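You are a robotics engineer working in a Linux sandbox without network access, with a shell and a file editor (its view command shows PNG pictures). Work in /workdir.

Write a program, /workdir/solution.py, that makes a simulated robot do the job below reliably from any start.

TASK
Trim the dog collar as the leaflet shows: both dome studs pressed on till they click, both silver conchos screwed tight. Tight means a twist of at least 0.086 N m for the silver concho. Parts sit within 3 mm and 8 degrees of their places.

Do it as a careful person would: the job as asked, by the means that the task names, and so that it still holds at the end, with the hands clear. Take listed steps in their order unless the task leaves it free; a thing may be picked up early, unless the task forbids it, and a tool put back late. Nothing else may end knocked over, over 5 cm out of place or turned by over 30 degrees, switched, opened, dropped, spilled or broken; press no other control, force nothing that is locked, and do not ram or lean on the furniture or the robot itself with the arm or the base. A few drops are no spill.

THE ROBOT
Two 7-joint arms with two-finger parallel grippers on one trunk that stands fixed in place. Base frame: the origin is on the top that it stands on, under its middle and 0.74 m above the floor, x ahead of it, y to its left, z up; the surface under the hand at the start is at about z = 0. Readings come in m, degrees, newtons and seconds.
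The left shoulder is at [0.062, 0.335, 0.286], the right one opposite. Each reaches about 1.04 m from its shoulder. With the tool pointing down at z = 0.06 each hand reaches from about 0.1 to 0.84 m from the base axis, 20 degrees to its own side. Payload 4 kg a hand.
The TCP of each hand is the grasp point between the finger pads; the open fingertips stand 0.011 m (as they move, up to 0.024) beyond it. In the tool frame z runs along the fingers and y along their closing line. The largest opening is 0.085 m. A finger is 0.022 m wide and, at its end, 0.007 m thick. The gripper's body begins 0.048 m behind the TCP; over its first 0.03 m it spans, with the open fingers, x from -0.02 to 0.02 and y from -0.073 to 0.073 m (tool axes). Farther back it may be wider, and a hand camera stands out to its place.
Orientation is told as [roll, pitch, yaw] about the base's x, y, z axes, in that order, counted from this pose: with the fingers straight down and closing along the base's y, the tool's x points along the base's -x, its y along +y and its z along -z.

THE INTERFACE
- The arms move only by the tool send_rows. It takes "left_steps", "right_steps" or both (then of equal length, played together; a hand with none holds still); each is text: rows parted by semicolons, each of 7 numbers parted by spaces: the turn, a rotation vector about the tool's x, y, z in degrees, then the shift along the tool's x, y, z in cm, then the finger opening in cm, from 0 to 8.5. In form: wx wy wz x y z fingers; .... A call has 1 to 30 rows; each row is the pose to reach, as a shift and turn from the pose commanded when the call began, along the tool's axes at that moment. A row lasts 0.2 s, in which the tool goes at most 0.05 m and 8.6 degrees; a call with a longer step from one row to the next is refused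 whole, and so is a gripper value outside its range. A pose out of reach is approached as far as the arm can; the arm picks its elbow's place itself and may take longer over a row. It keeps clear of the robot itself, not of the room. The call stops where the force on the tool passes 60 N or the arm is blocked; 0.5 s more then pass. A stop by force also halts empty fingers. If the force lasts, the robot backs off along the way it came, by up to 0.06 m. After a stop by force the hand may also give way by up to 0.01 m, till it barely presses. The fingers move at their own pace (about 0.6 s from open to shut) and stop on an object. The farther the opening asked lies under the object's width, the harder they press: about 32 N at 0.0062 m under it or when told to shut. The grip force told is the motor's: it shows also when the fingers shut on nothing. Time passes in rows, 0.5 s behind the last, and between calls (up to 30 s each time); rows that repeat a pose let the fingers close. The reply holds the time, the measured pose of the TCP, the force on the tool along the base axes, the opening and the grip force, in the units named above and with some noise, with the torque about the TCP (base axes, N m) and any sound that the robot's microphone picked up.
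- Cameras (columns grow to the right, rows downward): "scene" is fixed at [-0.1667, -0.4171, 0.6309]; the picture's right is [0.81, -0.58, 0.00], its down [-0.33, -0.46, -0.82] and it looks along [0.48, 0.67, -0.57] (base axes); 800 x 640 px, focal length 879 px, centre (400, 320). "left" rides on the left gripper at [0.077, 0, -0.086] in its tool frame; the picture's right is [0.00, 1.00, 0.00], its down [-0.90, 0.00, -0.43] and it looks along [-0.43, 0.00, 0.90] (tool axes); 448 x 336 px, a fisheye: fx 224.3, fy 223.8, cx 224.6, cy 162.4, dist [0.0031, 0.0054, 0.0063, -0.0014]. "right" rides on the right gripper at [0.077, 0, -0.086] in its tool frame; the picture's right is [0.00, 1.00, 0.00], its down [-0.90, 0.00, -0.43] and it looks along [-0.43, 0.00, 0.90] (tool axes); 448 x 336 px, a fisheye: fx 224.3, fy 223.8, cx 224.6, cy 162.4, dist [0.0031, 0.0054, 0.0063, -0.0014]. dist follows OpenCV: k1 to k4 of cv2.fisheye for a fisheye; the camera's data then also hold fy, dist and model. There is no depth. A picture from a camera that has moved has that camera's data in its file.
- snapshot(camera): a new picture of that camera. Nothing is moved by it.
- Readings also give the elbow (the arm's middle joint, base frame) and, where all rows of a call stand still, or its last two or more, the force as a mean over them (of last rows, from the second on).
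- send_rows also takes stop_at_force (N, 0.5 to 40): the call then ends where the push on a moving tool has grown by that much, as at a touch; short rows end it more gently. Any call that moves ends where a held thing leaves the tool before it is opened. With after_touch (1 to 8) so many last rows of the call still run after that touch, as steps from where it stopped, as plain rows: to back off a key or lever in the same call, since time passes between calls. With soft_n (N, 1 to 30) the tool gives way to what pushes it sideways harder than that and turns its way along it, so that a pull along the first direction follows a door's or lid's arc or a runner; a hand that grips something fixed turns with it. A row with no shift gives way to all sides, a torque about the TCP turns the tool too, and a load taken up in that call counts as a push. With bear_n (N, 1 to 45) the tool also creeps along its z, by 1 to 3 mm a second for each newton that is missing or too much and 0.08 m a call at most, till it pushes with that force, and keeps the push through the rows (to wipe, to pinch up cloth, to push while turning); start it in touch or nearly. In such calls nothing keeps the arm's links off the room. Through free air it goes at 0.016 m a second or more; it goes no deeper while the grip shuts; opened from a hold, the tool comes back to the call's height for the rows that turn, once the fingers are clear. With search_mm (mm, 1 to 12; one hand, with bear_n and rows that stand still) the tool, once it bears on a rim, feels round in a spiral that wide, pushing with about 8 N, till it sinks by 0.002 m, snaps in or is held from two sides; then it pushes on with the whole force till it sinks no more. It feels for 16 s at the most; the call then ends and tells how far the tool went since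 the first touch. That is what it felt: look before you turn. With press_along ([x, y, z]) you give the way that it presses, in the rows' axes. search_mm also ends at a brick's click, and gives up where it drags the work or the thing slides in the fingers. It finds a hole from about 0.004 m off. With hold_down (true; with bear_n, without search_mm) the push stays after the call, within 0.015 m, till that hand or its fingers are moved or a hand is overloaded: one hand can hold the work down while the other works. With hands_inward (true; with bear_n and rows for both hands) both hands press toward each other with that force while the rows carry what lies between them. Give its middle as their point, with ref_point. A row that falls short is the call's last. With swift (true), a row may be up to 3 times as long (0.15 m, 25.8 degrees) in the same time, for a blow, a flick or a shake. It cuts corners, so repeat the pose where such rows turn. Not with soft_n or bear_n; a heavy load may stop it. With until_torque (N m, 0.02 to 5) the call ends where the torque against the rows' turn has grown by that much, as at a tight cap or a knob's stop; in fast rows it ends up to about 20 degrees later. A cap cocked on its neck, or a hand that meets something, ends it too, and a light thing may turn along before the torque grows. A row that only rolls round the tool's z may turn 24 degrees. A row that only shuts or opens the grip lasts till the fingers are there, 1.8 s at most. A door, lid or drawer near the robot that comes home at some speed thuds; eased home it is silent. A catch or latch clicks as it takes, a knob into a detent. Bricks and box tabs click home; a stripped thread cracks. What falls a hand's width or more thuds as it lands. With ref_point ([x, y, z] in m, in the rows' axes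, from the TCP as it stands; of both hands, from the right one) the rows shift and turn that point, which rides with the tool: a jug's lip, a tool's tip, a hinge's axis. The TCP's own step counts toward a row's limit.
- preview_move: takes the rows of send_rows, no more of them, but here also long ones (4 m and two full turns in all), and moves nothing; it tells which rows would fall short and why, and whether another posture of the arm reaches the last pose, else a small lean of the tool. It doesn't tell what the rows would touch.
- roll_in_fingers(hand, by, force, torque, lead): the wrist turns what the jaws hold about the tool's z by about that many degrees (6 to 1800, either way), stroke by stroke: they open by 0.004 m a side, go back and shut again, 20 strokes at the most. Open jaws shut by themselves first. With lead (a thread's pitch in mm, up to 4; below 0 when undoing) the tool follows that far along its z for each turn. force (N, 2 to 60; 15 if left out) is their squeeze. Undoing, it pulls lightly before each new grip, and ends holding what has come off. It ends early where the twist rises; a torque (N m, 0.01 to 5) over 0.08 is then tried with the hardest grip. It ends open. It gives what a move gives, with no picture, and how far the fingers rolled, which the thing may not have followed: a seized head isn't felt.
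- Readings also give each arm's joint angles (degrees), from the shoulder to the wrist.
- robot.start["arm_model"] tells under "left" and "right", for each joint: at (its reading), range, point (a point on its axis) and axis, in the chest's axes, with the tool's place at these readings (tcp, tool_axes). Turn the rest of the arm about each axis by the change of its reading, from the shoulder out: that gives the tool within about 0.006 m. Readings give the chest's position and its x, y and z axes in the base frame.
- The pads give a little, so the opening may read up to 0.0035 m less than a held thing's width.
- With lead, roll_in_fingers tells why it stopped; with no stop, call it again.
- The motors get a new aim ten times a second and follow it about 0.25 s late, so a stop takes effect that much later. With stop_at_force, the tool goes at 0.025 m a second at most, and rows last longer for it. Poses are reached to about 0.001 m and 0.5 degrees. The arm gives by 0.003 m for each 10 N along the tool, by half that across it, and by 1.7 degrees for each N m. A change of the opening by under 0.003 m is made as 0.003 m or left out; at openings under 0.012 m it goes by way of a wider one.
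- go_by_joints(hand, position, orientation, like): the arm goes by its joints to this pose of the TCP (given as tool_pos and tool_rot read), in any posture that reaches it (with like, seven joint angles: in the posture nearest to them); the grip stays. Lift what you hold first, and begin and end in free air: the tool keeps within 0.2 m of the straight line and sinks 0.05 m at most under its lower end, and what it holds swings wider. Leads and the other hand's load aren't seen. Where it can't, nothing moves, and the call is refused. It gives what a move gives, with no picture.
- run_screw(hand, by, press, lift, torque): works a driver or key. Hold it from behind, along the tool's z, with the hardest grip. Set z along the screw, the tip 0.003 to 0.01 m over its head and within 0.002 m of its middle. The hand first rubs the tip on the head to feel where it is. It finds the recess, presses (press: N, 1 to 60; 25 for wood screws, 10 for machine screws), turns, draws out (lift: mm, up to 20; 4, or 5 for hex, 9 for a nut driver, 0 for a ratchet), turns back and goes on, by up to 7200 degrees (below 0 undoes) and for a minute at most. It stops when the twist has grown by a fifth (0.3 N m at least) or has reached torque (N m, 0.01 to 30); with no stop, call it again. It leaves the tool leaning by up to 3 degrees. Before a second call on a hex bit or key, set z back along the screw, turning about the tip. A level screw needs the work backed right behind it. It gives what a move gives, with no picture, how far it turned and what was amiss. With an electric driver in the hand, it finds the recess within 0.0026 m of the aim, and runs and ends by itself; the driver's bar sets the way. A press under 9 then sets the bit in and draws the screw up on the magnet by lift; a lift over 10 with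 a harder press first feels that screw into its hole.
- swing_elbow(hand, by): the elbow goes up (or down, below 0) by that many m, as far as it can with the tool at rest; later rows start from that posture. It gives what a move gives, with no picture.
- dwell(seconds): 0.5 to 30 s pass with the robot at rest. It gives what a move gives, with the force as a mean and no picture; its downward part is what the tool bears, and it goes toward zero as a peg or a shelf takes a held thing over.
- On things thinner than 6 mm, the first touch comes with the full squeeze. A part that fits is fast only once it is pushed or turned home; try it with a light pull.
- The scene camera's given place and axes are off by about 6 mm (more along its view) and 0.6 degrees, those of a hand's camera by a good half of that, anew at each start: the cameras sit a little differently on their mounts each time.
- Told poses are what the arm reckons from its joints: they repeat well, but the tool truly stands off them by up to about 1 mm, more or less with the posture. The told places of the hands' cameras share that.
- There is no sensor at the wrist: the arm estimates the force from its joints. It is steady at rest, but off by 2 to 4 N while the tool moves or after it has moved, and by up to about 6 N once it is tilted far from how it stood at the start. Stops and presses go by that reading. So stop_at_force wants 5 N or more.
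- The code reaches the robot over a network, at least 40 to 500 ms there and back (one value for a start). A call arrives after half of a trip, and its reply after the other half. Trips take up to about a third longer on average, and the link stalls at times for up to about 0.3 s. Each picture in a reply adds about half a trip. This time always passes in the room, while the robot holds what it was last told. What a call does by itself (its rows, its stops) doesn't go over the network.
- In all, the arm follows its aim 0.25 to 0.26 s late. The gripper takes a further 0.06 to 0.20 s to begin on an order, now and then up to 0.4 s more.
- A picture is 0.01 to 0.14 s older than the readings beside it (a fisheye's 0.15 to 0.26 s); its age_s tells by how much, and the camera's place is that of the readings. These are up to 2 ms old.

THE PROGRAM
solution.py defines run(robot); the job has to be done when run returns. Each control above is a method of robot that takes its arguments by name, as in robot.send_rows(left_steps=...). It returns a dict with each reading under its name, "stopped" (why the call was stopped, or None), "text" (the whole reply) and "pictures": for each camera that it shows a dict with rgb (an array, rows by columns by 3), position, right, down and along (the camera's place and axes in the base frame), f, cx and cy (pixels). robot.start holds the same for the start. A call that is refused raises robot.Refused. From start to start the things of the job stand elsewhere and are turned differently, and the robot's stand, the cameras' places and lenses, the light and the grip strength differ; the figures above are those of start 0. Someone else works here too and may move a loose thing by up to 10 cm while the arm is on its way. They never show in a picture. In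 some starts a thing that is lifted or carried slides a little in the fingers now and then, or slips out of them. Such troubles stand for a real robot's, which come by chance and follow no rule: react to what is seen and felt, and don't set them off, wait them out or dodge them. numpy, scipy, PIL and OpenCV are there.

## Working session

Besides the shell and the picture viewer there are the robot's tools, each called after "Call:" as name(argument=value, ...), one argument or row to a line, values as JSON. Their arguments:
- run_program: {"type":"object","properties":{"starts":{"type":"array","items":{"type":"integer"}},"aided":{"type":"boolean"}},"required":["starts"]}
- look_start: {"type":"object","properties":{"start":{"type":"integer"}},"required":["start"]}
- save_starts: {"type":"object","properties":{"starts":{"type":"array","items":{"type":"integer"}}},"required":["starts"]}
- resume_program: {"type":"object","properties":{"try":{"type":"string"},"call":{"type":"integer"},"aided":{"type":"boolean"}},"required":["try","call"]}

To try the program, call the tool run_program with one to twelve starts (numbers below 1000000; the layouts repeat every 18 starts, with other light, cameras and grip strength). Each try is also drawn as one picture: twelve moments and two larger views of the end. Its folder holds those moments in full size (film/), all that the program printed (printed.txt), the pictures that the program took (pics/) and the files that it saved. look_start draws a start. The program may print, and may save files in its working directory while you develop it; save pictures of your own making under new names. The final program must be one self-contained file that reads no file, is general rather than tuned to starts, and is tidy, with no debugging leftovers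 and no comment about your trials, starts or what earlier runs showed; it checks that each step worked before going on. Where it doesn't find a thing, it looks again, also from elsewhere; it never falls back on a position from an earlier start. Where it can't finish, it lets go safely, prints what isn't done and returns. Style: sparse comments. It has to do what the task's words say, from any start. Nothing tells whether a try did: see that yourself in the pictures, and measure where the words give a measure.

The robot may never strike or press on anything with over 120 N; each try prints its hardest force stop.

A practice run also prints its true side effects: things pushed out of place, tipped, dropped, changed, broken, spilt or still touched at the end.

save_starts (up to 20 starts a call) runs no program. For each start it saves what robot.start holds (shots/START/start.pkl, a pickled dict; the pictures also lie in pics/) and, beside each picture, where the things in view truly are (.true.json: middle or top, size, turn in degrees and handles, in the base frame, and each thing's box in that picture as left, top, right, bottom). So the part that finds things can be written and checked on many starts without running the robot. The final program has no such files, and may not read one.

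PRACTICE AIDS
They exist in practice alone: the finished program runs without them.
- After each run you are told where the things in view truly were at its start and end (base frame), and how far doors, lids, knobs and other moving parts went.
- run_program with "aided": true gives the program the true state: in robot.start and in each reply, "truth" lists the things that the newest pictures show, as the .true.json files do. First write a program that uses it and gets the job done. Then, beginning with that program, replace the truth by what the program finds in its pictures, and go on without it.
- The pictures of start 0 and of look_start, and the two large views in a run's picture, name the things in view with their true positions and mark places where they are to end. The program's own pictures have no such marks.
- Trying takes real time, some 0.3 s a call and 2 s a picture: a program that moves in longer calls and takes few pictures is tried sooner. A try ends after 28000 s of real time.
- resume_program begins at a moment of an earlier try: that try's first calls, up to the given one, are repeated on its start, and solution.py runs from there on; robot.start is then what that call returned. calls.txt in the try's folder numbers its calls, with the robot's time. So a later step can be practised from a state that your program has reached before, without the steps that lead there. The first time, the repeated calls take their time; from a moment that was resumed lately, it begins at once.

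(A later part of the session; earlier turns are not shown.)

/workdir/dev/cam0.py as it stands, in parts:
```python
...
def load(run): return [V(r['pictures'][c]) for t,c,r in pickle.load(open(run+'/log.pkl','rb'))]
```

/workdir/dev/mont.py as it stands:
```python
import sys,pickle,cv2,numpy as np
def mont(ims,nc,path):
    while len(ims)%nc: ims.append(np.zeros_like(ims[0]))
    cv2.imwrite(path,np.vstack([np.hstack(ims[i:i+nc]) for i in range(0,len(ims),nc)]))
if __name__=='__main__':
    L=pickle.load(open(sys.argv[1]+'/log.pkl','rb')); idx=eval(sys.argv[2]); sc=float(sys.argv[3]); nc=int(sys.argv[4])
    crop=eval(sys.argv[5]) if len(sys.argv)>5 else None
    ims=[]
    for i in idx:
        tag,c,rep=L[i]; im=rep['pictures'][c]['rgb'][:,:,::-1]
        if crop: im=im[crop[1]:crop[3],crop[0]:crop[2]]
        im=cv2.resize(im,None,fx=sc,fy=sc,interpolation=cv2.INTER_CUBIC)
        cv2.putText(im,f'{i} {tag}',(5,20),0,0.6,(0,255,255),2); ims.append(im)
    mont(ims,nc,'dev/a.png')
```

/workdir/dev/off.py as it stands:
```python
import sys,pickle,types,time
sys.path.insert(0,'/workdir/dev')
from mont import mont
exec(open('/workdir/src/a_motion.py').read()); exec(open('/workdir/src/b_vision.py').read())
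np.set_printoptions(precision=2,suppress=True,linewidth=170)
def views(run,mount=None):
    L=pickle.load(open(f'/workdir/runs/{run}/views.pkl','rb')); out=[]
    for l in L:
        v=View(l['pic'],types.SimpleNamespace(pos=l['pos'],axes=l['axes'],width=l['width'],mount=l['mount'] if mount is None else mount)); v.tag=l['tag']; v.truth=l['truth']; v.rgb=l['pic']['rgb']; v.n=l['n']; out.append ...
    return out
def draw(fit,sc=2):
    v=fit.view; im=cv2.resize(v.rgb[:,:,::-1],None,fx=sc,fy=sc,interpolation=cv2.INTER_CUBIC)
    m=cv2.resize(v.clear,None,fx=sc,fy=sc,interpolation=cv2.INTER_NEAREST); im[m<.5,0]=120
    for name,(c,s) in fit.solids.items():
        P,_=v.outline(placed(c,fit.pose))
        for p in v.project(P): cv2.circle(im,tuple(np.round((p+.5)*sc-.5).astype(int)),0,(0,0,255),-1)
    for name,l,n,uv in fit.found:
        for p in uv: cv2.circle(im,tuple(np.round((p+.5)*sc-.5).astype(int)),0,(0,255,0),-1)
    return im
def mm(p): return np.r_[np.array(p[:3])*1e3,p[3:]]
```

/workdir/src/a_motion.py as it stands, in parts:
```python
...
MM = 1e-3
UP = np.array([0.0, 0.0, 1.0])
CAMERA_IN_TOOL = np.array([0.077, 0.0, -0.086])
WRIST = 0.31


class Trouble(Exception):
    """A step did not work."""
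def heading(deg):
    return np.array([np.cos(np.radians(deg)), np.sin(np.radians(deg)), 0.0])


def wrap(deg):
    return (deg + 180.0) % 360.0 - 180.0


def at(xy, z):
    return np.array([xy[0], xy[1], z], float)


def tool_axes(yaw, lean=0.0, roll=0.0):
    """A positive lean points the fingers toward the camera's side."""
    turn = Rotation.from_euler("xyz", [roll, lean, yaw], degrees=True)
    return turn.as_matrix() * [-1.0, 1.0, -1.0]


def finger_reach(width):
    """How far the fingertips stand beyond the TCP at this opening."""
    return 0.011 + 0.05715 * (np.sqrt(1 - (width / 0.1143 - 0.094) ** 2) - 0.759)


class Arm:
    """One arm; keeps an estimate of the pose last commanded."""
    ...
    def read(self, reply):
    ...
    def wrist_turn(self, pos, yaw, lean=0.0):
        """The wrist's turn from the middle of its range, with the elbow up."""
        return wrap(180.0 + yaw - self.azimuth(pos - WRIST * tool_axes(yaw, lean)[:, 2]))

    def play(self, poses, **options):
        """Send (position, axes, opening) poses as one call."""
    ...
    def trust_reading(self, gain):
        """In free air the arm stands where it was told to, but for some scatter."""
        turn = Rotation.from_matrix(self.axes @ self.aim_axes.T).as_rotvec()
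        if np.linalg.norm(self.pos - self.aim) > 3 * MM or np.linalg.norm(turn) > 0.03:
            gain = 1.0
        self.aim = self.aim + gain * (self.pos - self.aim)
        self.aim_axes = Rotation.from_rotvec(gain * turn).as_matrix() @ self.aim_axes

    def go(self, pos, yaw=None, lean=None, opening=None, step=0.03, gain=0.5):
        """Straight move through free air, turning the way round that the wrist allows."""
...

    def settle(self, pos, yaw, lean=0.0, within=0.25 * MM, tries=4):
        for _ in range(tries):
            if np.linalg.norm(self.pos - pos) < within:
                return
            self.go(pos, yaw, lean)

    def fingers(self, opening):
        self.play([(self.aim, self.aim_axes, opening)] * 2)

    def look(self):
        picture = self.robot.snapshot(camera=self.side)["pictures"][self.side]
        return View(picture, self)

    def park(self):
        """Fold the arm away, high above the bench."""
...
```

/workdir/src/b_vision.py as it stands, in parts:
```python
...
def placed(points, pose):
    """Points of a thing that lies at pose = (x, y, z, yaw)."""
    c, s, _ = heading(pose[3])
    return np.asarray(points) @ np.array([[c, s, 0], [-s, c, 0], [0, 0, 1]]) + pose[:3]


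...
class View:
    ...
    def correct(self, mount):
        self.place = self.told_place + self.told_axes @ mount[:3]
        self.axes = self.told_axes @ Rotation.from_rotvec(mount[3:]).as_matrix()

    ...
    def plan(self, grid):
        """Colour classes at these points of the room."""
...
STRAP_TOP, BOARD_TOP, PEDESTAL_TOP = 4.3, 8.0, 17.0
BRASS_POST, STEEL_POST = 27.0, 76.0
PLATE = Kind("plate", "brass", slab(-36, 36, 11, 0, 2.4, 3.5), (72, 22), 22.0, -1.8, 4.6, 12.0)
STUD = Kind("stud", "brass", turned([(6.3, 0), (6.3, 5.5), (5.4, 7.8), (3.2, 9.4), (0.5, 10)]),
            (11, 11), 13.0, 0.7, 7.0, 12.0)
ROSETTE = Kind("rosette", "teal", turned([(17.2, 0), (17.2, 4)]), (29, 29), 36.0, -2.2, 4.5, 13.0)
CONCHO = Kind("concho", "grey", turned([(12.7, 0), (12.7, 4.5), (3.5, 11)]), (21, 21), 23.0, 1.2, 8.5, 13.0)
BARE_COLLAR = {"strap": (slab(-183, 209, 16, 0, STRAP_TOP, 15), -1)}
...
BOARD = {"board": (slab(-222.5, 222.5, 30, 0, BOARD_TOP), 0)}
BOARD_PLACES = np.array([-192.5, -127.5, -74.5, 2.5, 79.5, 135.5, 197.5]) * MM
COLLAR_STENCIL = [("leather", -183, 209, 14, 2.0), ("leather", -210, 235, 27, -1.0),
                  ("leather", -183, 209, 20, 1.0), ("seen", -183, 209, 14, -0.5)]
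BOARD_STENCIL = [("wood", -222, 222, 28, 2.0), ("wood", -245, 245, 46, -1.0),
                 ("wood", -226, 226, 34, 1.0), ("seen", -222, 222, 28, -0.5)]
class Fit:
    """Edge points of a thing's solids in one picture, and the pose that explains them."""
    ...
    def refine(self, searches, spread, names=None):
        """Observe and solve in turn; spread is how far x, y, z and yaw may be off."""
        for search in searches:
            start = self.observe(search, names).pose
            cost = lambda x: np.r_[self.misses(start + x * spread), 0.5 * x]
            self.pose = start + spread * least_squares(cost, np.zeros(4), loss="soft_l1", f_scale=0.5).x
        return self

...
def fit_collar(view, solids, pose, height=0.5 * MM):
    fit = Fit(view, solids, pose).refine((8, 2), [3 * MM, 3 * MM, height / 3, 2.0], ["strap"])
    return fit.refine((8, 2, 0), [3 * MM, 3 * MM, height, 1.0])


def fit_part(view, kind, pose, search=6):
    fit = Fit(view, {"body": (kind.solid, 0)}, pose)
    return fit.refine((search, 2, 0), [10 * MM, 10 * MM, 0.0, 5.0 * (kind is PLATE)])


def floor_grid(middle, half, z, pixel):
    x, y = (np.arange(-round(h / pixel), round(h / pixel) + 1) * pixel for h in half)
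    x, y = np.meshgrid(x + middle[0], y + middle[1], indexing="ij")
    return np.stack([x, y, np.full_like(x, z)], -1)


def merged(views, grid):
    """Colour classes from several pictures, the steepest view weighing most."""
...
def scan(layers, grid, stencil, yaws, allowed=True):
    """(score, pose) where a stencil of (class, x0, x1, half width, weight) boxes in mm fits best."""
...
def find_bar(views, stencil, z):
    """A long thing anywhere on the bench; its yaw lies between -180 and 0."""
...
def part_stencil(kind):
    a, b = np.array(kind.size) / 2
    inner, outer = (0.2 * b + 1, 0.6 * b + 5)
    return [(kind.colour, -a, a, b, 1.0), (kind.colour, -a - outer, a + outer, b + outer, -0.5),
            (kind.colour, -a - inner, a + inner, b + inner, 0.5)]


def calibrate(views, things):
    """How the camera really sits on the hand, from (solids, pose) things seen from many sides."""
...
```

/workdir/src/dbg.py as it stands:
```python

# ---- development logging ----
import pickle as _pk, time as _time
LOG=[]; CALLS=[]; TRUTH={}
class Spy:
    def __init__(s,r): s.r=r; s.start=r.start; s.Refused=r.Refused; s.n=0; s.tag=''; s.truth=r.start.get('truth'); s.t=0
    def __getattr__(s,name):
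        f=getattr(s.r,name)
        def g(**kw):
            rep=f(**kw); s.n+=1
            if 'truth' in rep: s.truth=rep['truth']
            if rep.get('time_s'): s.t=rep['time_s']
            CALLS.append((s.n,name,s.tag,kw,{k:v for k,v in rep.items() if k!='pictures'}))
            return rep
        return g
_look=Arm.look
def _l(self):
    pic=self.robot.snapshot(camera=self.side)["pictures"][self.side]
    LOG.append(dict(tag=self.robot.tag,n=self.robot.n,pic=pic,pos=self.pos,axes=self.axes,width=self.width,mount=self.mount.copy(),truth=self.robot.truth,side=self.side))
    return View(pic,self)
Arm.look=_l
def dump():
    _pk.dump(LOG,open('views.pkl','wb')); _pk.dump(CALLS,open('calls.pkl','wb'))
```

```bash
cd /workdir; python3 - <<'E'
s=open('src/a_motion.py').read()
i=s.index("    def settle(self"); j=s.index("    def fingers(self")
s=s[:i]+'''    def settle(self, pos, yaw, lean, within=0.3 * MM):
        """Come down on a point until the reading agrees; coming one way keeps joint friction alike."""
        self.go(pos + 4 * MM * UP, yaw, lean)
        aim, axes = pos.copy(), tool_axes(yaw, lean)
        for attempt in range(9):
            self.play([(aim + z * MM * UP, axes, self.opening) for z in (6, 6, 4, 2, 0, 0)])
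            if self.stopped:
                raise Trouble(self.stopped)
            miss = self.pos - pos
            if np.linalg.norm(miss[:2]) < within * (1 + attempt / 8):
                break
            aim -= 0.6 * miss
        self.aim, self.aim_axes = self.aim - miss, axes

    def lower(self, depth, step=1.5 * MM, **options):
        """Go straight down and tell by how much the hand was held up."""
        origin, start = self.aim, self.pos[2]
        levels = np.linspace(0, depth, min(int(abs(depth) / step) + 2, 28))[1:]
        self.play([(origin - z * UP, self.aim_axes, self.opening) for z in (*levels, depth)], **options)
        return depth - (start - self.pos[2])

    def bear(self, force):
        self.play([(self.aim, self.aim_axes, self.opening)] * 8, bear_n=force,
                  press_along=[float(v) for v in -self.aim_axes[2]])
        self.aim = self.pos - force / STIFFNESS * UP

    def rise(self, height):
        self.lower(self.aim[2] - height, step=6 * MM)
        self.trust_reading(0.5)

'''+s[j:]
s=s.replace("WRIST = 0.31\n","WRIST = 0.31\nSTIFFNESS = 2200.0\n")
s=s.replace("        self.aim, self.aim_axes = self.aim - miss, axes\n","        self.aim = self.pos\n        self.aim_axes = axes\n")
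open('src/a_motion.py','w').write(s)
E
cat > src/c_job.py <<'E'
LOOK_HEIGHT, CARRY_HEIGHT = 0.092, 0.060
ORDER = [(PLATE, 0.0), (STUD, BRASS_POST), (STUD, -BRASS_POST), (ROSETTE, STEEL_POST),
         (ROSETTE, -STEEL_POST), (CONCHO, STEEL_POST), (CONCHO, -STEEL_POST)]


@dataclass
class Hold:
    """A part in the fingers: the middle of its foot in the tool's axes."""
    kind: Kind
    foot: np.ndarray
    lean: float
    reversed: bool = False


class Job:
    def __init__(self, robot):
        self.arm, self.idle = Arm(robot, "right"), Arm(robot, "left")
        self.collar = self.board = self.hold = None
        self.fitted, self.done, self.loose = [], [], []

    # Where the arm can work

    def reaches(self, pos, yaw, lean=0.0):
        arm = self.arm
        span = np.linalg.norm(pos - WRIST * tool_axes(yaw, lean)[:, 2] - arm.shoulder)
        camera = pos + tool_axes(yaw, lean) @ CAMERA_IN_TOOL
        room = [np.linalg.norm((p - self.idle.shoulder)[:2]) - need for p, need in ((pos, 0.132), (camera, 0.105))]
        room += [np.linalg.norm(p[:2]) - 0.12 for p in (pos, camera)]
        return 0.265 < span < 0.712 and min(room) > 0 and abs(arm.wrist_turn(pos, yaw, lean)) < 165

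    def least_lean(self, place, yaw):
        """The smallest lean at which the hand reaches place(lean)."""
        for lean in sorted(range(-24, 37, 2), key=abs):
            if self.reaches(place(lean), yaw, lean):
                return float(lean)
        raise Trouble("that place is out of reach")

    def look_down_on(self, point, yaw, height, lean=None, opening=None):
        """A picture with the camera straight over a point."""
        place = lambda lean: at(point - tool_axes(yaw, lean) @ CAMERA_IN_TOOL, height)
        lean = self.least_lean(place, yaw) if lean is None else lean
        self.arm.go(place(lean), yaw, lean, opening)
        return self.arm.look()

    def on_collar(self, x, z=0.0):
        return placed([x * MM, 0.0, z * MM], self.collar)

    def along_collar(self):
        """The yaw that lays the hand along the collar, camera to the left."""
        return self.collar[3] % 180 - 180

    def collar_solids(self):
        solids = dict(BARE_COLLAR)
        for kind, x in self.fitted:
            for post in (-BRASS_POST, BRASS_POST) if kind is PLATE else (x,):
                solids.pop(("post", post), None)
            if kind in (PLATE, ROSETTE):
                solids[kind.name, x] = (kind.solid + [x * MM, 0, kind.seat * MM], 0)
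        return solids

    # Finding things

    def survey(self):
        """Find the collar and the board from high up, trying further places if need be."""
        arm, views = self.arm, []
        self.arm.robot.tag = "survey"  #D
        for x, y in ((0.27, 0.0), (0.29, 0.24), (0.34, 0.12), (0.20, 0.10), (0.30, -0.12)):
            try:
                arm.go([x, y, 0.21], -20.0, 0.0, step=0.04)
            except Trouble:
                continue
            views.append(arm.look())
            if len(views) < 2:
                continue
            (seen_collar, collar), (seen_board, board) = (
                find_bar(views, COLLAR_STENCIL, STRAP_TOP), find_bar(views, BOARD_STENCIL, BOARD_TOP))
            note("survey", seen_collar, collar, seen_board, board)  #D
            if seen_collar > 0.25 and seen_board > 0.3:
                self.collar, self.board = collar, board
                return views
        raise Trouble("the collar or the board is nowhere to be seen")

    def tell_ends_apart(self, views):
        turned_round = np.r_[self.on_collar(26.0), self.collar[3] + 180]
        fits = [[fit_collar(view, self.collar_solids(), pose, 4 * MM) for view in views]
                for pose in (self.collar, turned_round)]
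        note("ends", [round(np.mean([f.quality() for f in fs]), 2) for fs in fits])  #D
        best = max(fits, key=lambda group: np.mean([fit.quality() for fit in group]))
        self.collar = np.median([fit.pose for fit in best], axis=0) * [1, 1, 0, 1]

    def get_bearings(self):
        """Calibrate the hand's camera on the collar and the board, then list the parts."""
        arm = self.arm
        for _ in range(3):
            views = self.survey()
            self.arm.robot.tag = "cal"  #D
            middle = at(0.6 * self.collar + 0.4 * self.board, 0.0)
            middle[1] = min(middle[1], arm.shoulder[1] + 0.52)
            close = []
            for shift, yaw, z in ((0.09, -45, 0.12), (0.09, -130, 0.09), (0.0, -195, 0.12), (0.0, -90, 0.09),
                                  (-0.08, -150, 0.13), (-0.08, -215, 0.09), (-0.08, -60, 0.13), (0.0, -10, 0.09)):
                pos = middle + [0.0, shift, z]
                if self.reaches(pos, yaw):
                    arm.go(pos, yaw, 0.0, 0.06)
                    close.append(arm.look())
            self.tell_ends_apart(close)
            mount, (self.collar, self.board), error = calibrate(
                views + close, [(self.collar_solids(), self.collar), (BOARD, self.board)])
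            agree = [fit_collar(view, self.collar_solids(), self.collar).pose - self.collar for view in close]
            agree += [Fit(view, BOARD, self.board).refine((12, 2), [0.02, 0.02, 0, 2]).pose - self.board
                      for view in views]
            note("mount", mount[:3], np.degrees(mount[3:]) / 1e3, error, self.collar, self.board, np.abs(agree).max(0))  #D
            if len(close) >= 4 and error < 0.35 and np.abs(agree)[:, :2].max() < 4 * MM:
                arm.mount = mount
                return self.list_parts(views + close)
        raise Trouble("the camera could not be calibrated")

    def list_parts(self, views):
        self.loose = []
        for x in BOARD_PLACES:
            grid = floor_grid(placed([x, 0, 0], self.board), (0.06, 0.06), 0.021, MM)
            layers, near = merged(views, grid), self.within(grid, grid[60, 60], 0.012)
            scores = {kind: scan(layers, grid, part_stencil(kind), [self.board[3]], near)
                      for kind in (PLATE, STUD, ROSETTE, CONCHO)}
            kind = max(scores, key=lambda k: scores[k][0])
            note("place", x, kind.name, scores[kind][0])  #D
            if scores[kind][0] > 0.5:
                self.loose.append((kind, np.r_[at(scores[kind][1], PEDESTAL_TOP * MM), self.board[3]]))

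    @staticmethod
    def within(grid, point, radius):
        return np.linalg.norm(grid[..., :2] - point[:2], axis=-1) < radius

    def measure_part(self, view, kind, guess, radius):
        """The pose of a part near a guess, or None."""
        grid = floor_grid(guess, (radius + 0.06,) * 2, guess[2] + 3 * MM, MM)
        yaws = guess[3] + np.arange(-90, 90, 3) if kind is PLATE else [guess[3]]
        score, pose = scan(view.plan(grid), grid, part_stencil(kind), yaws, self.within(grid, guess, radius))
        fit = fit_part(view, kind, np.r_[at(pose, guess[2]), pose[3]])
        note("part", kind.name, score, fit.quality(), fit.pose, fit.pose - guess, tr(kind.name, fit.pose))  #D
        return fit.pose if score > 0.55 and fit.quality() > 0.7 else None

    def aim_at(self, x, view):
        """Update the collar's pose from a picture taken over the place x; False if it is not there."""
        solids = self.collar_solids()
        fit = fit_collar(view, solids, self.collar)
        near = [name for name in solids if name == "strap" or abs(name[1] - x) < 30]
        quality = fit.quality()
        fit.pose[2] = 0.0
        fit.refine((3, 0), [3 * MM, 3 * MM, 0.0, 1.0], near)
        note("aim", x, quality, fit.quality(), fit.pose - self.collar)  #D
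        if quality < 0.6 or fit.quality() < 0.6 or len(fit.found) < len(near):
            return False
        self.collar = fit.pose
        return True

    # Handling

    def choose(self, kind, x):
        """The loose part that lies on the same side as its place."""
        parts = [i for i, (k, _) in enumerate(self.loose) if k is kind]
        if not parts:
            raise Trouble(f"no {kind.name} is to be seen")
        side = np.sign(self.on_collar(x)[1] - self.collar[1])
        return self.loose.pop(max(parts, key=lambda i: side * self.loose[i][1][1]))[1]

    def pick(self, kind, x):
        arm, guess = self.arm, self.choose(kind, x)
        self.arm.robot.tag = "look " + kind.name  #D
        opening = (kind.width + 13) * MM
        yaw = self.board[3]
        arm.go(at(arm.pos, LOOK_HEIGHT))
        pose = self.measure_part(self.look_down_on(guess[:3], yaw, LOOK_HEIGHT, opening=opening), kind, guess, 0.02)
        if pose is None:
            raise Trouble(f"the {kind.name} is not where it was")
        reverse = False
        if kind is PLATE:
            yaw = pose[3]
            reverse = abs(wrap(self.collar[3] - yaw)) > 90 and self.reaches(at(pose, CARRY_HEIGHT), yaw + 180)
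            if reverse:
                yaw += 180
                arm.go(at(pose, LOOK_HEIGHT) - 0.04 * heading(self.board[3] + 90), yaw, 0.0)
        tips = at(pose, pose[2] + kind.tips * MM)
        place = lambda lean: tips - finger_reach(kind.width * MM) * tool_axes(yaw, lean)[:, 2]
        lean = self.least_lean(place, yaw)
        arm.go(place(lean) + 0.022 * UP, yaw, lean)
        self.arm.robot.tag = "hover " + kind.name  #D
        check = fit_part(arm.look(), kind, pose)
        note("hover", lean, check.quality(), check.pose - pose)  #D
        if check.quality() < 0.55 or np.linalg.norm(check.pose[:2] - pose[:2]) > 3 * MM:
            raise Trouble(f"the {kind.name} has been moved")
        arm.settle(place(lean) + 4 * MM * UP, yaw, lean, 0.4 * MM)
        arm.lower(arm.pos[2] - place(lean)[2])
        foot = arm.axes.T @ (pose[:3] - arm.pos) * [1, 0, 1]
        arm.fingers(0.0)
        note("grip", foot, arm.width, arm.grip, arm.pos - place(lean))  #D
        if abs(arm.width - kind.width * MM) > 4 * MM:
            raise Trouble(f"the {kind.name} is not in the fingers")
        self.hold = Hold(kind, foot, lean, reverse)
        arm.lower(-0.006)
        arm.rise(CARRY_HEIGHT)
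        if reverse:
            arm.go(arm.aim - 0.04 * heading(self.board[3] + 90))

    def check_hold(self, view):
        arm, hold = self.arm, self.hold
        if arm.width < (hold.kind.width - 4) * MM:
            raise Trouble(f"the {hold.kind.name} has slipped out")
        pose = np.r_[arm.pos + arm.axes @ hold.foot, arm.yaw]
        fit = fit_part(view, hold.kind, pose)
        note("held", fit.quality(), arm.axes.T @ (fit.pose - pose)[:3], (fit.pose - pose)[3], tr(hold.kind.name, pose, arm))  #D

    def bring_over(self, x):
        """Hold the part just over its post."""
        arm, hold = self.arm, self.hold
        self.arm.robot.tag = "aim " + hold.kind.name  #D
        view = self.look_down_on(self.on_collar(x), self.along_collar(), CARRY_HEIGHT, hold.lean)
        self.check_hold(view)
        if not self.aim_at(x, view):
            raise Trouble("the collar is not where it was")
        yaw = self.along_collar()
        goal = self.on_collar(x, hold.kind.post_top + 3) - tool_axes(yaw, hold.lean) @ hold.foot
        arm.go(at(goal, CARRY_HEIGHT), yaw, hold.lean)
        arm.go(goal + 6 * MM * UP)
        self.arm.robot.tag = "over " + hold.kind.name  #D
        view = arm.look()
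        self.check_hold(view)
        note("over", fit_collar(view, self.collar_solids(), self.collar).pose - self.collar)  #D
        arm.settle(goal, yaw, hold.lean)
        note("settled", arm.pos - goal, arm.yaw - yaw)  #D
        return goal

    def foot_height(self):
        return (self.arm.pos + self.arm.axes @ self.hold.foot)[2] / MM

    def let_go(self, margin=8.0):
        self.arm.fingers((self.hold.kind.width + margin) * MM)
        self.hold = None
        self.arm.rise(CARRY_HEIGHT)

    def thread_on(self, goal):
        """Slip a plate or a rosette over its posts, feeling round if it meets them."""
        arm, kind = self.arm, self.hold.kind
        yaw, lean = self.along_collar(), self.hold.lean
        tries = [np.zeros(3)] + [r * MM * heading(yaw + a) for r in (0.9, 1.8) for a in (0, 180, 90, 270)]
        for offset in tries:
            if offset.any():
                arm.lower(-7 * MM)
                arm.settle(goal + offset, yaw, lean)
            held_up = arm.lower(self.foot_height() * MM - (kind.post_top - 4) * MM)
            note("thread", offset, held_up, self.foot_height(), arm.force / 1e3)  #D
            if held_up < 1.3 * MM:
                lowest = max(kind.seat + 1, STRAP_TOP + 1 - kind.tips + 11 * abs(np.sin(np.radians(lean))))
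                arm.lower(max(0.0, self.foot_height() - lowest) * MM)
                return self.let_go(6.0)
        raise Trouble(f"the {kind.name} does not go over the post")

    def press_until_click(self):
        arm = self.arm
        for force in (14, 26, 36, 45):
            if arm.heard:
                break
            arm.bear(force)
            note("bear", force, arm.pos, arm.force / 1e3, arm.heard)  #D
        return bool(arm.heard)

    def press_on(self):
        arm = self.arm
        arm.heard.clear()
        held_up = arm.lower((self.foot_height() - STUD.seat + 1) * MM)
        note("stud", held_up, self.foot_height(), arm.force / 1e3, arm.heard)  #D
        if self.foot_height() > STUD.post_top - 1.8:
            raise Trouble("the stud does not go over the post")
        clicked = self.press_until_click()
        arm.bear(2)
        self.let_go()
        if not clicked:
            raise Trouble("the stud did not click")

    def start_thread(self):
        arm = self.arm
        held_up = arm.lower((self.foot_height() - CONCHO.post_top + 3.5) * MM)
        note("concho", held_up, self.foot_height(), arm.force / 1e3, arm.heard)  #D
        self.screw(self.along_collar())

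    def screw(self, yaw):
        arm = self.arm
        top = arm.pos.copy()
        first = arm.aim_axes
        for stroke in range(19):
            down = top - (2.5 + 0.7 * stroke / 3) * MM * UP
            rows = [(down, tool_axes(yaw - a), 0.0) for a in (0, 20, 40, 60, 80, 100, 120, 120)]
            arm.play(rows, until_torque=0.15)
            note("stroke", stroke, arm.pos, arm.yaw, arm.force / 1e3, arm.torque / 1e3, arm.width, arm.stopped, arm.heard, arm.joints[2], tr("concho", arm.pos))  #D
            up = down + 2.5 * MM * UP
            rows = [(up, arm.aim_axes, 0.0), (up, arm.aim_axes, 0.032)]
            here = arm.yaw
            rows += [(up, tool_axes(here + f * wrap(yaw - here)), 0.032) for f in np.arange(1, 7) / 6]
            arm.play(rows + [rows[-1], (up, rows[-1][1], 0.0)])
        self.let_go()

    def fit(self, kind, x):
        self.pick(kind, x)
        goal = self.bring_over(x)
        if kind is STUD:
            self.press_on()
        elif kind is CONCHO:
            self.start_thread()
        else:
            self.thread_on(goal)
        self.fitted.append((kind, x))
        note("fitted", kind.name, x, tr(kind.name, self.on_collar(x)), self.arm.joints / 1e3)  #D

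    def work(self):
        self.idle.park()
        self.get_bearings()
        for kind, x in ORDER:
            self.fit(kind, x)
        self.arm.go(at(self.arm.pos, 0.2))


def run(robot):
    robot = Spy(robot); ROBOT.append(robot)  #D
    job = Job(robot)
    try:
        job.work()
    except (Trouble, robot.Refused) as trouble:
        print("Not done:", trouble)
    finally:  #D
        dump()  #D
E
cat >> src/dbg.py <<'E'
ROBOT=[]
def _f(v):
    if isinstance(v,np.ndarray):
        w=v*1e3
        if len(v)==4: w[3]=v[3]
        return '['+' '.join(f'{x:.2f}'.rstrip('0').rstrip('.') if abs(x)<10 else f'{x:.1f}' for x in w)+']'
    if isinstance(v,(float,np.floating)): return f'{v:.4f}' if abs(v)<.1 else f'{v:.2f}'
    return str(v)
_NOTES=open('notes.txt','w')
def note(*a):
    r=ROBOT[0]; print(f'#{r.n} v{len(LOG)-1} t{r.t:.0f}',*[_f(v) for v in a],file=_NOTES,flush=True)
def tr(name,p,arm=None):
    T=[t for t in ROBOT[0].truth or [] if t['name'].endswith(name)]
    if not T: return ''
    t=min(T,key=lambda t:np.linalg.norm(np.array(t['centre'][:2])-p[:2]))
    d=np.array([*t['centre'][:2],t['foot_top_z'][0]])-p[:3]*[1,1,arm is not None]
    if arm: d=arm.axes.T@d
    return f"TRUE{_f(d)} y{t['yaw']:.0f} tilt{t['tilt']}"
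E
cat > build.sh <<'E'
#!/bin/bash
cd /workdir
if [ "$1" = final ]; then cat src/a_motion.py src/b_vision.py src/c_job.py | grep -v '#D$' > solution.py
else cat src/a_motion.py src/b_vision.py src/c_job.py src/dbg.py > solution.py; fi
python3 -c "import ast;ast.parse(open('solution.py').read())" && (python3 -m pyflakes solution.py 2>/dev/null; true)
E
chmod +x build.sh
python3 - <<'E'
s=open('/workdir/src/a_motion.py').read()
s=s.replace("        self.aim = self.pos\n        self.aim_axes = axes\n","        self.aim = self.pos\n")
open('/workdir/src/a_motion.py','w').write(s)
E
./build.sh
```

```text
(no output)
```

Call:
run_program(
  starts=[13],
  aided=true,
)

```text
start 13: the program ran to its end; ended at 76 s after 39 calls; force stops 0; side effects: collar plate is still touched; picture: runs/015_start13/film.png
truly, at the start (base frame, m): dog collar middle [0.293, 0.111, 0.006], turned 82.0 degrees; brass plate middle [0.412, 0.088, 0.018], turned -88.0 degrees; leather rosette middle [0.406, 0.283, 0.019], turned -88.0 degrees; leather rosette middle [0.416, -0.045, 0.019], turned -88.0 degrees; silver concho middle [0.408, 0.218, 0.022], turned 92.0 degrees; dome stud middle [0.41, 0.165, 0.022], turned 92.0 degrees; silver concho middle [0.418, -0.107, 0.022], turned 92.0 degrees; dome stud middle [0.415, 0.011, 0.022], turned 92.0 degrees; collar leaflet middle [0.584, 0.081, 0.133], turned -91.0 degrees; peg board middle [0.412, 0.09, 0.01], turned -88.0 degrees; maul head middle [0.42, -0.295, 0.031], turned -90.0 degrees; leather ring middle [0.33, -0.24, 0.006], turned -90.0 degrees; leather ring middle [0.26, -0.24, 0.006], turned -90.0 degrees; leather ring middle [0.33, -0.31, 0.006], turned -90.0 degrees; leather ring middle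 [0.26, -0.31, 0.006], turned -90.0 degrees
truly, at the end (base frame, m): dog collar middle [0.293, 0.111, 0.006], turned 82.0 degrees; brass plate middle [0.282, 0.04, 0.038], turned 82.0 degrees; leather rosette middle [0.406, 0.283, 0.019], turned -88.0 degrees; leather rosette middle [0.416, -0.045, 0.019], turned -88.0 degrees; silver concho middle [0.408, 0.218, 0.022], turned 92.0 degrees; dome stud middle [0.41, 0.165, 0.022], turned 92.0 degrees; silver concho middle [0.418, -0.107, 0.022], turned 92.0 degrees; dome stud middle [0.415, 0.011, 0.022], turned 92.0 degrees; peg board middle [0.412, 0.09, 0.01], turned -88.0 degrees; leather ring middle [0.26, -0.24, 0.006], turned -90.0 degrees; leather ring middle [0.33, -0.24, 0.006], turned -90.0 degrees; collar leaflet middle [0.584, 0.081, 0.133], turned -91.0 degrees; leather ring middle [0.26, -0.31, 0.006], turned -90.0 degrees; leather ring middle [0.33, -0.31, 0.006], turned -90.0 degrees; maul head middle [0.42, -0.295, 0.031], turned -90.0 degrees
Not done: the collar is not where it was
```

```bash
cd /workdir; cut -c1-210 $(ls -d runs/*_start13 | tail -1)/notes.txt
```

```text
#6 v1 t14 survey 0.63 [296.0 144.0 0 -97.5] 0.51 [408.0 94.0 0 -88.0]
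#22 v9 t44 ends [np.float64(0.21), np.float64(0.85)]
#22 v9 t44 mount [-2.47 1.4 -2.25] [0.14 0.02 -0.06] 0.14 [292.0 115.5 0 82.4] [411.8 91.8 0 -88.2] [2.17 1.18 2.48 0.23]
#22 v9 t44 place -0.19 rosette 0.92
#22 v9 t44 place -0.13 concho 0.94
#22 v9 t44 place -0.0745 stud 0.92
#22 v9 t44 place 0.0025 plate 0.98
#22 v9 t44 place 0.0795 stud 0.92
#22 v9 t44 place 0.14 rosette 0.92
#22 v9 t44 place 0.20 concho 0.52
#25 v10 t50 part plate 0.98 1.00 [411.3 89.1 17.0 -88.1] [-0.52 0.83 0 0.02] TRUE[0.69 -1.13 17.0] y-88 tilt0
#29 v11 t58 hover 0.0000 1.00 [-0.31 0.09 0 -0.1]
#33 v11 t65 grip [0.3 -0 22.7] 0.0220 33.50 [-0.21 0.37 0]
#39 v12 t76 held 0.88 [0.44 -0.37 0] 0.24 TRUE[0.38 0.06 0.1] y82 tilt0
#39 v12 t76 aim 0.0000 0.52 0.82 [0.41 -0.66 0 0.02]
```

```bash
cd /workdir; cat > dev/t10.py <<'E'
exec(open('/workdir/dev/off.py').read())
V=views('015_start13'); m=V[-1].told_place*0; L=pickle.load(open('/workdir/runs/015_start13/views.pkl','rb')); m=L[-1]['mount']
f=fit_collar(V[12],BARE_COLLAR,np.array([.292,.1155,0,82.4])); print(f.support)
for v in V: v.correct(m)
g=floor_grid((.41,.09),(.05,.25),.021,.001); c=merged(V[:10],g)
im=sum(c[k][...,None]*np.array(col) for k,col in dict(brass=(0,255,255),leather=(0,0,255),teal=(255,255,0),wood=(0,130,0),grey=(90,90,90)).items())
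a=draw(f); a[-101:,:501]=im
mont([a,draw(fit_part(V[11],PLATE,np.array([.4113,.0891,.017,-88.1])))],2,'/workdir/dev/a.png')
E
python3 dev/t10.py
```

```text
{'strap': np.float64(0.9230769230769231), ('rivet', -167): np.float64(0.0), ('rivet', -149): np.float64(0.0), ('post', -76.0): np.float64(0.6153846153846154), ('post', -27.0): np.float64(1.0), ('post', 27.0): np.float64(0.5833333333333334)}Traceback (most recent call last):
  File "/workdir/dev/t10.py", line 7, in <module>
    a=draw(f); a[-101:,:501]=im
  File "<string>", line 18, in draw
TypeError: 'numpy.float64' object is not iterable
```

View /workdir/dev/a.png

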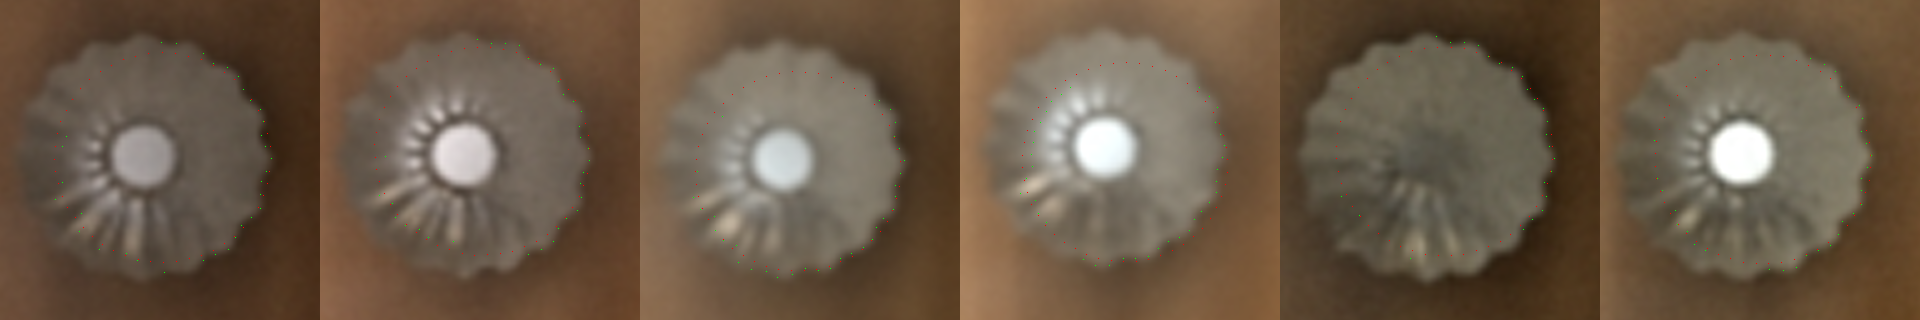

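```bash
cd /workdir; sed -i 's/for name,l,n,uv in fit.found:/for l,n,uv,_ in fit.found:/' dev/off.py; sed -i 's/a=draw(f); a\[-101:,:501\]=im/a=draw(f,4)[:672,448:1344]; a[-101:,:501]=im/' dev/t10.py; python3 dev/t10.py
```

```text
{'strap': np.float64(0.9230769230769231), ('rivet', -167): np.float64(0.0), ('rivet', -149): np.float64(0.0), ('post', -76.0): np.float64(0.6153846153846154), ('post', -27.0): np.float64(1.0), ('post', 27.0): np.float64(0.5833333333333334)}
```

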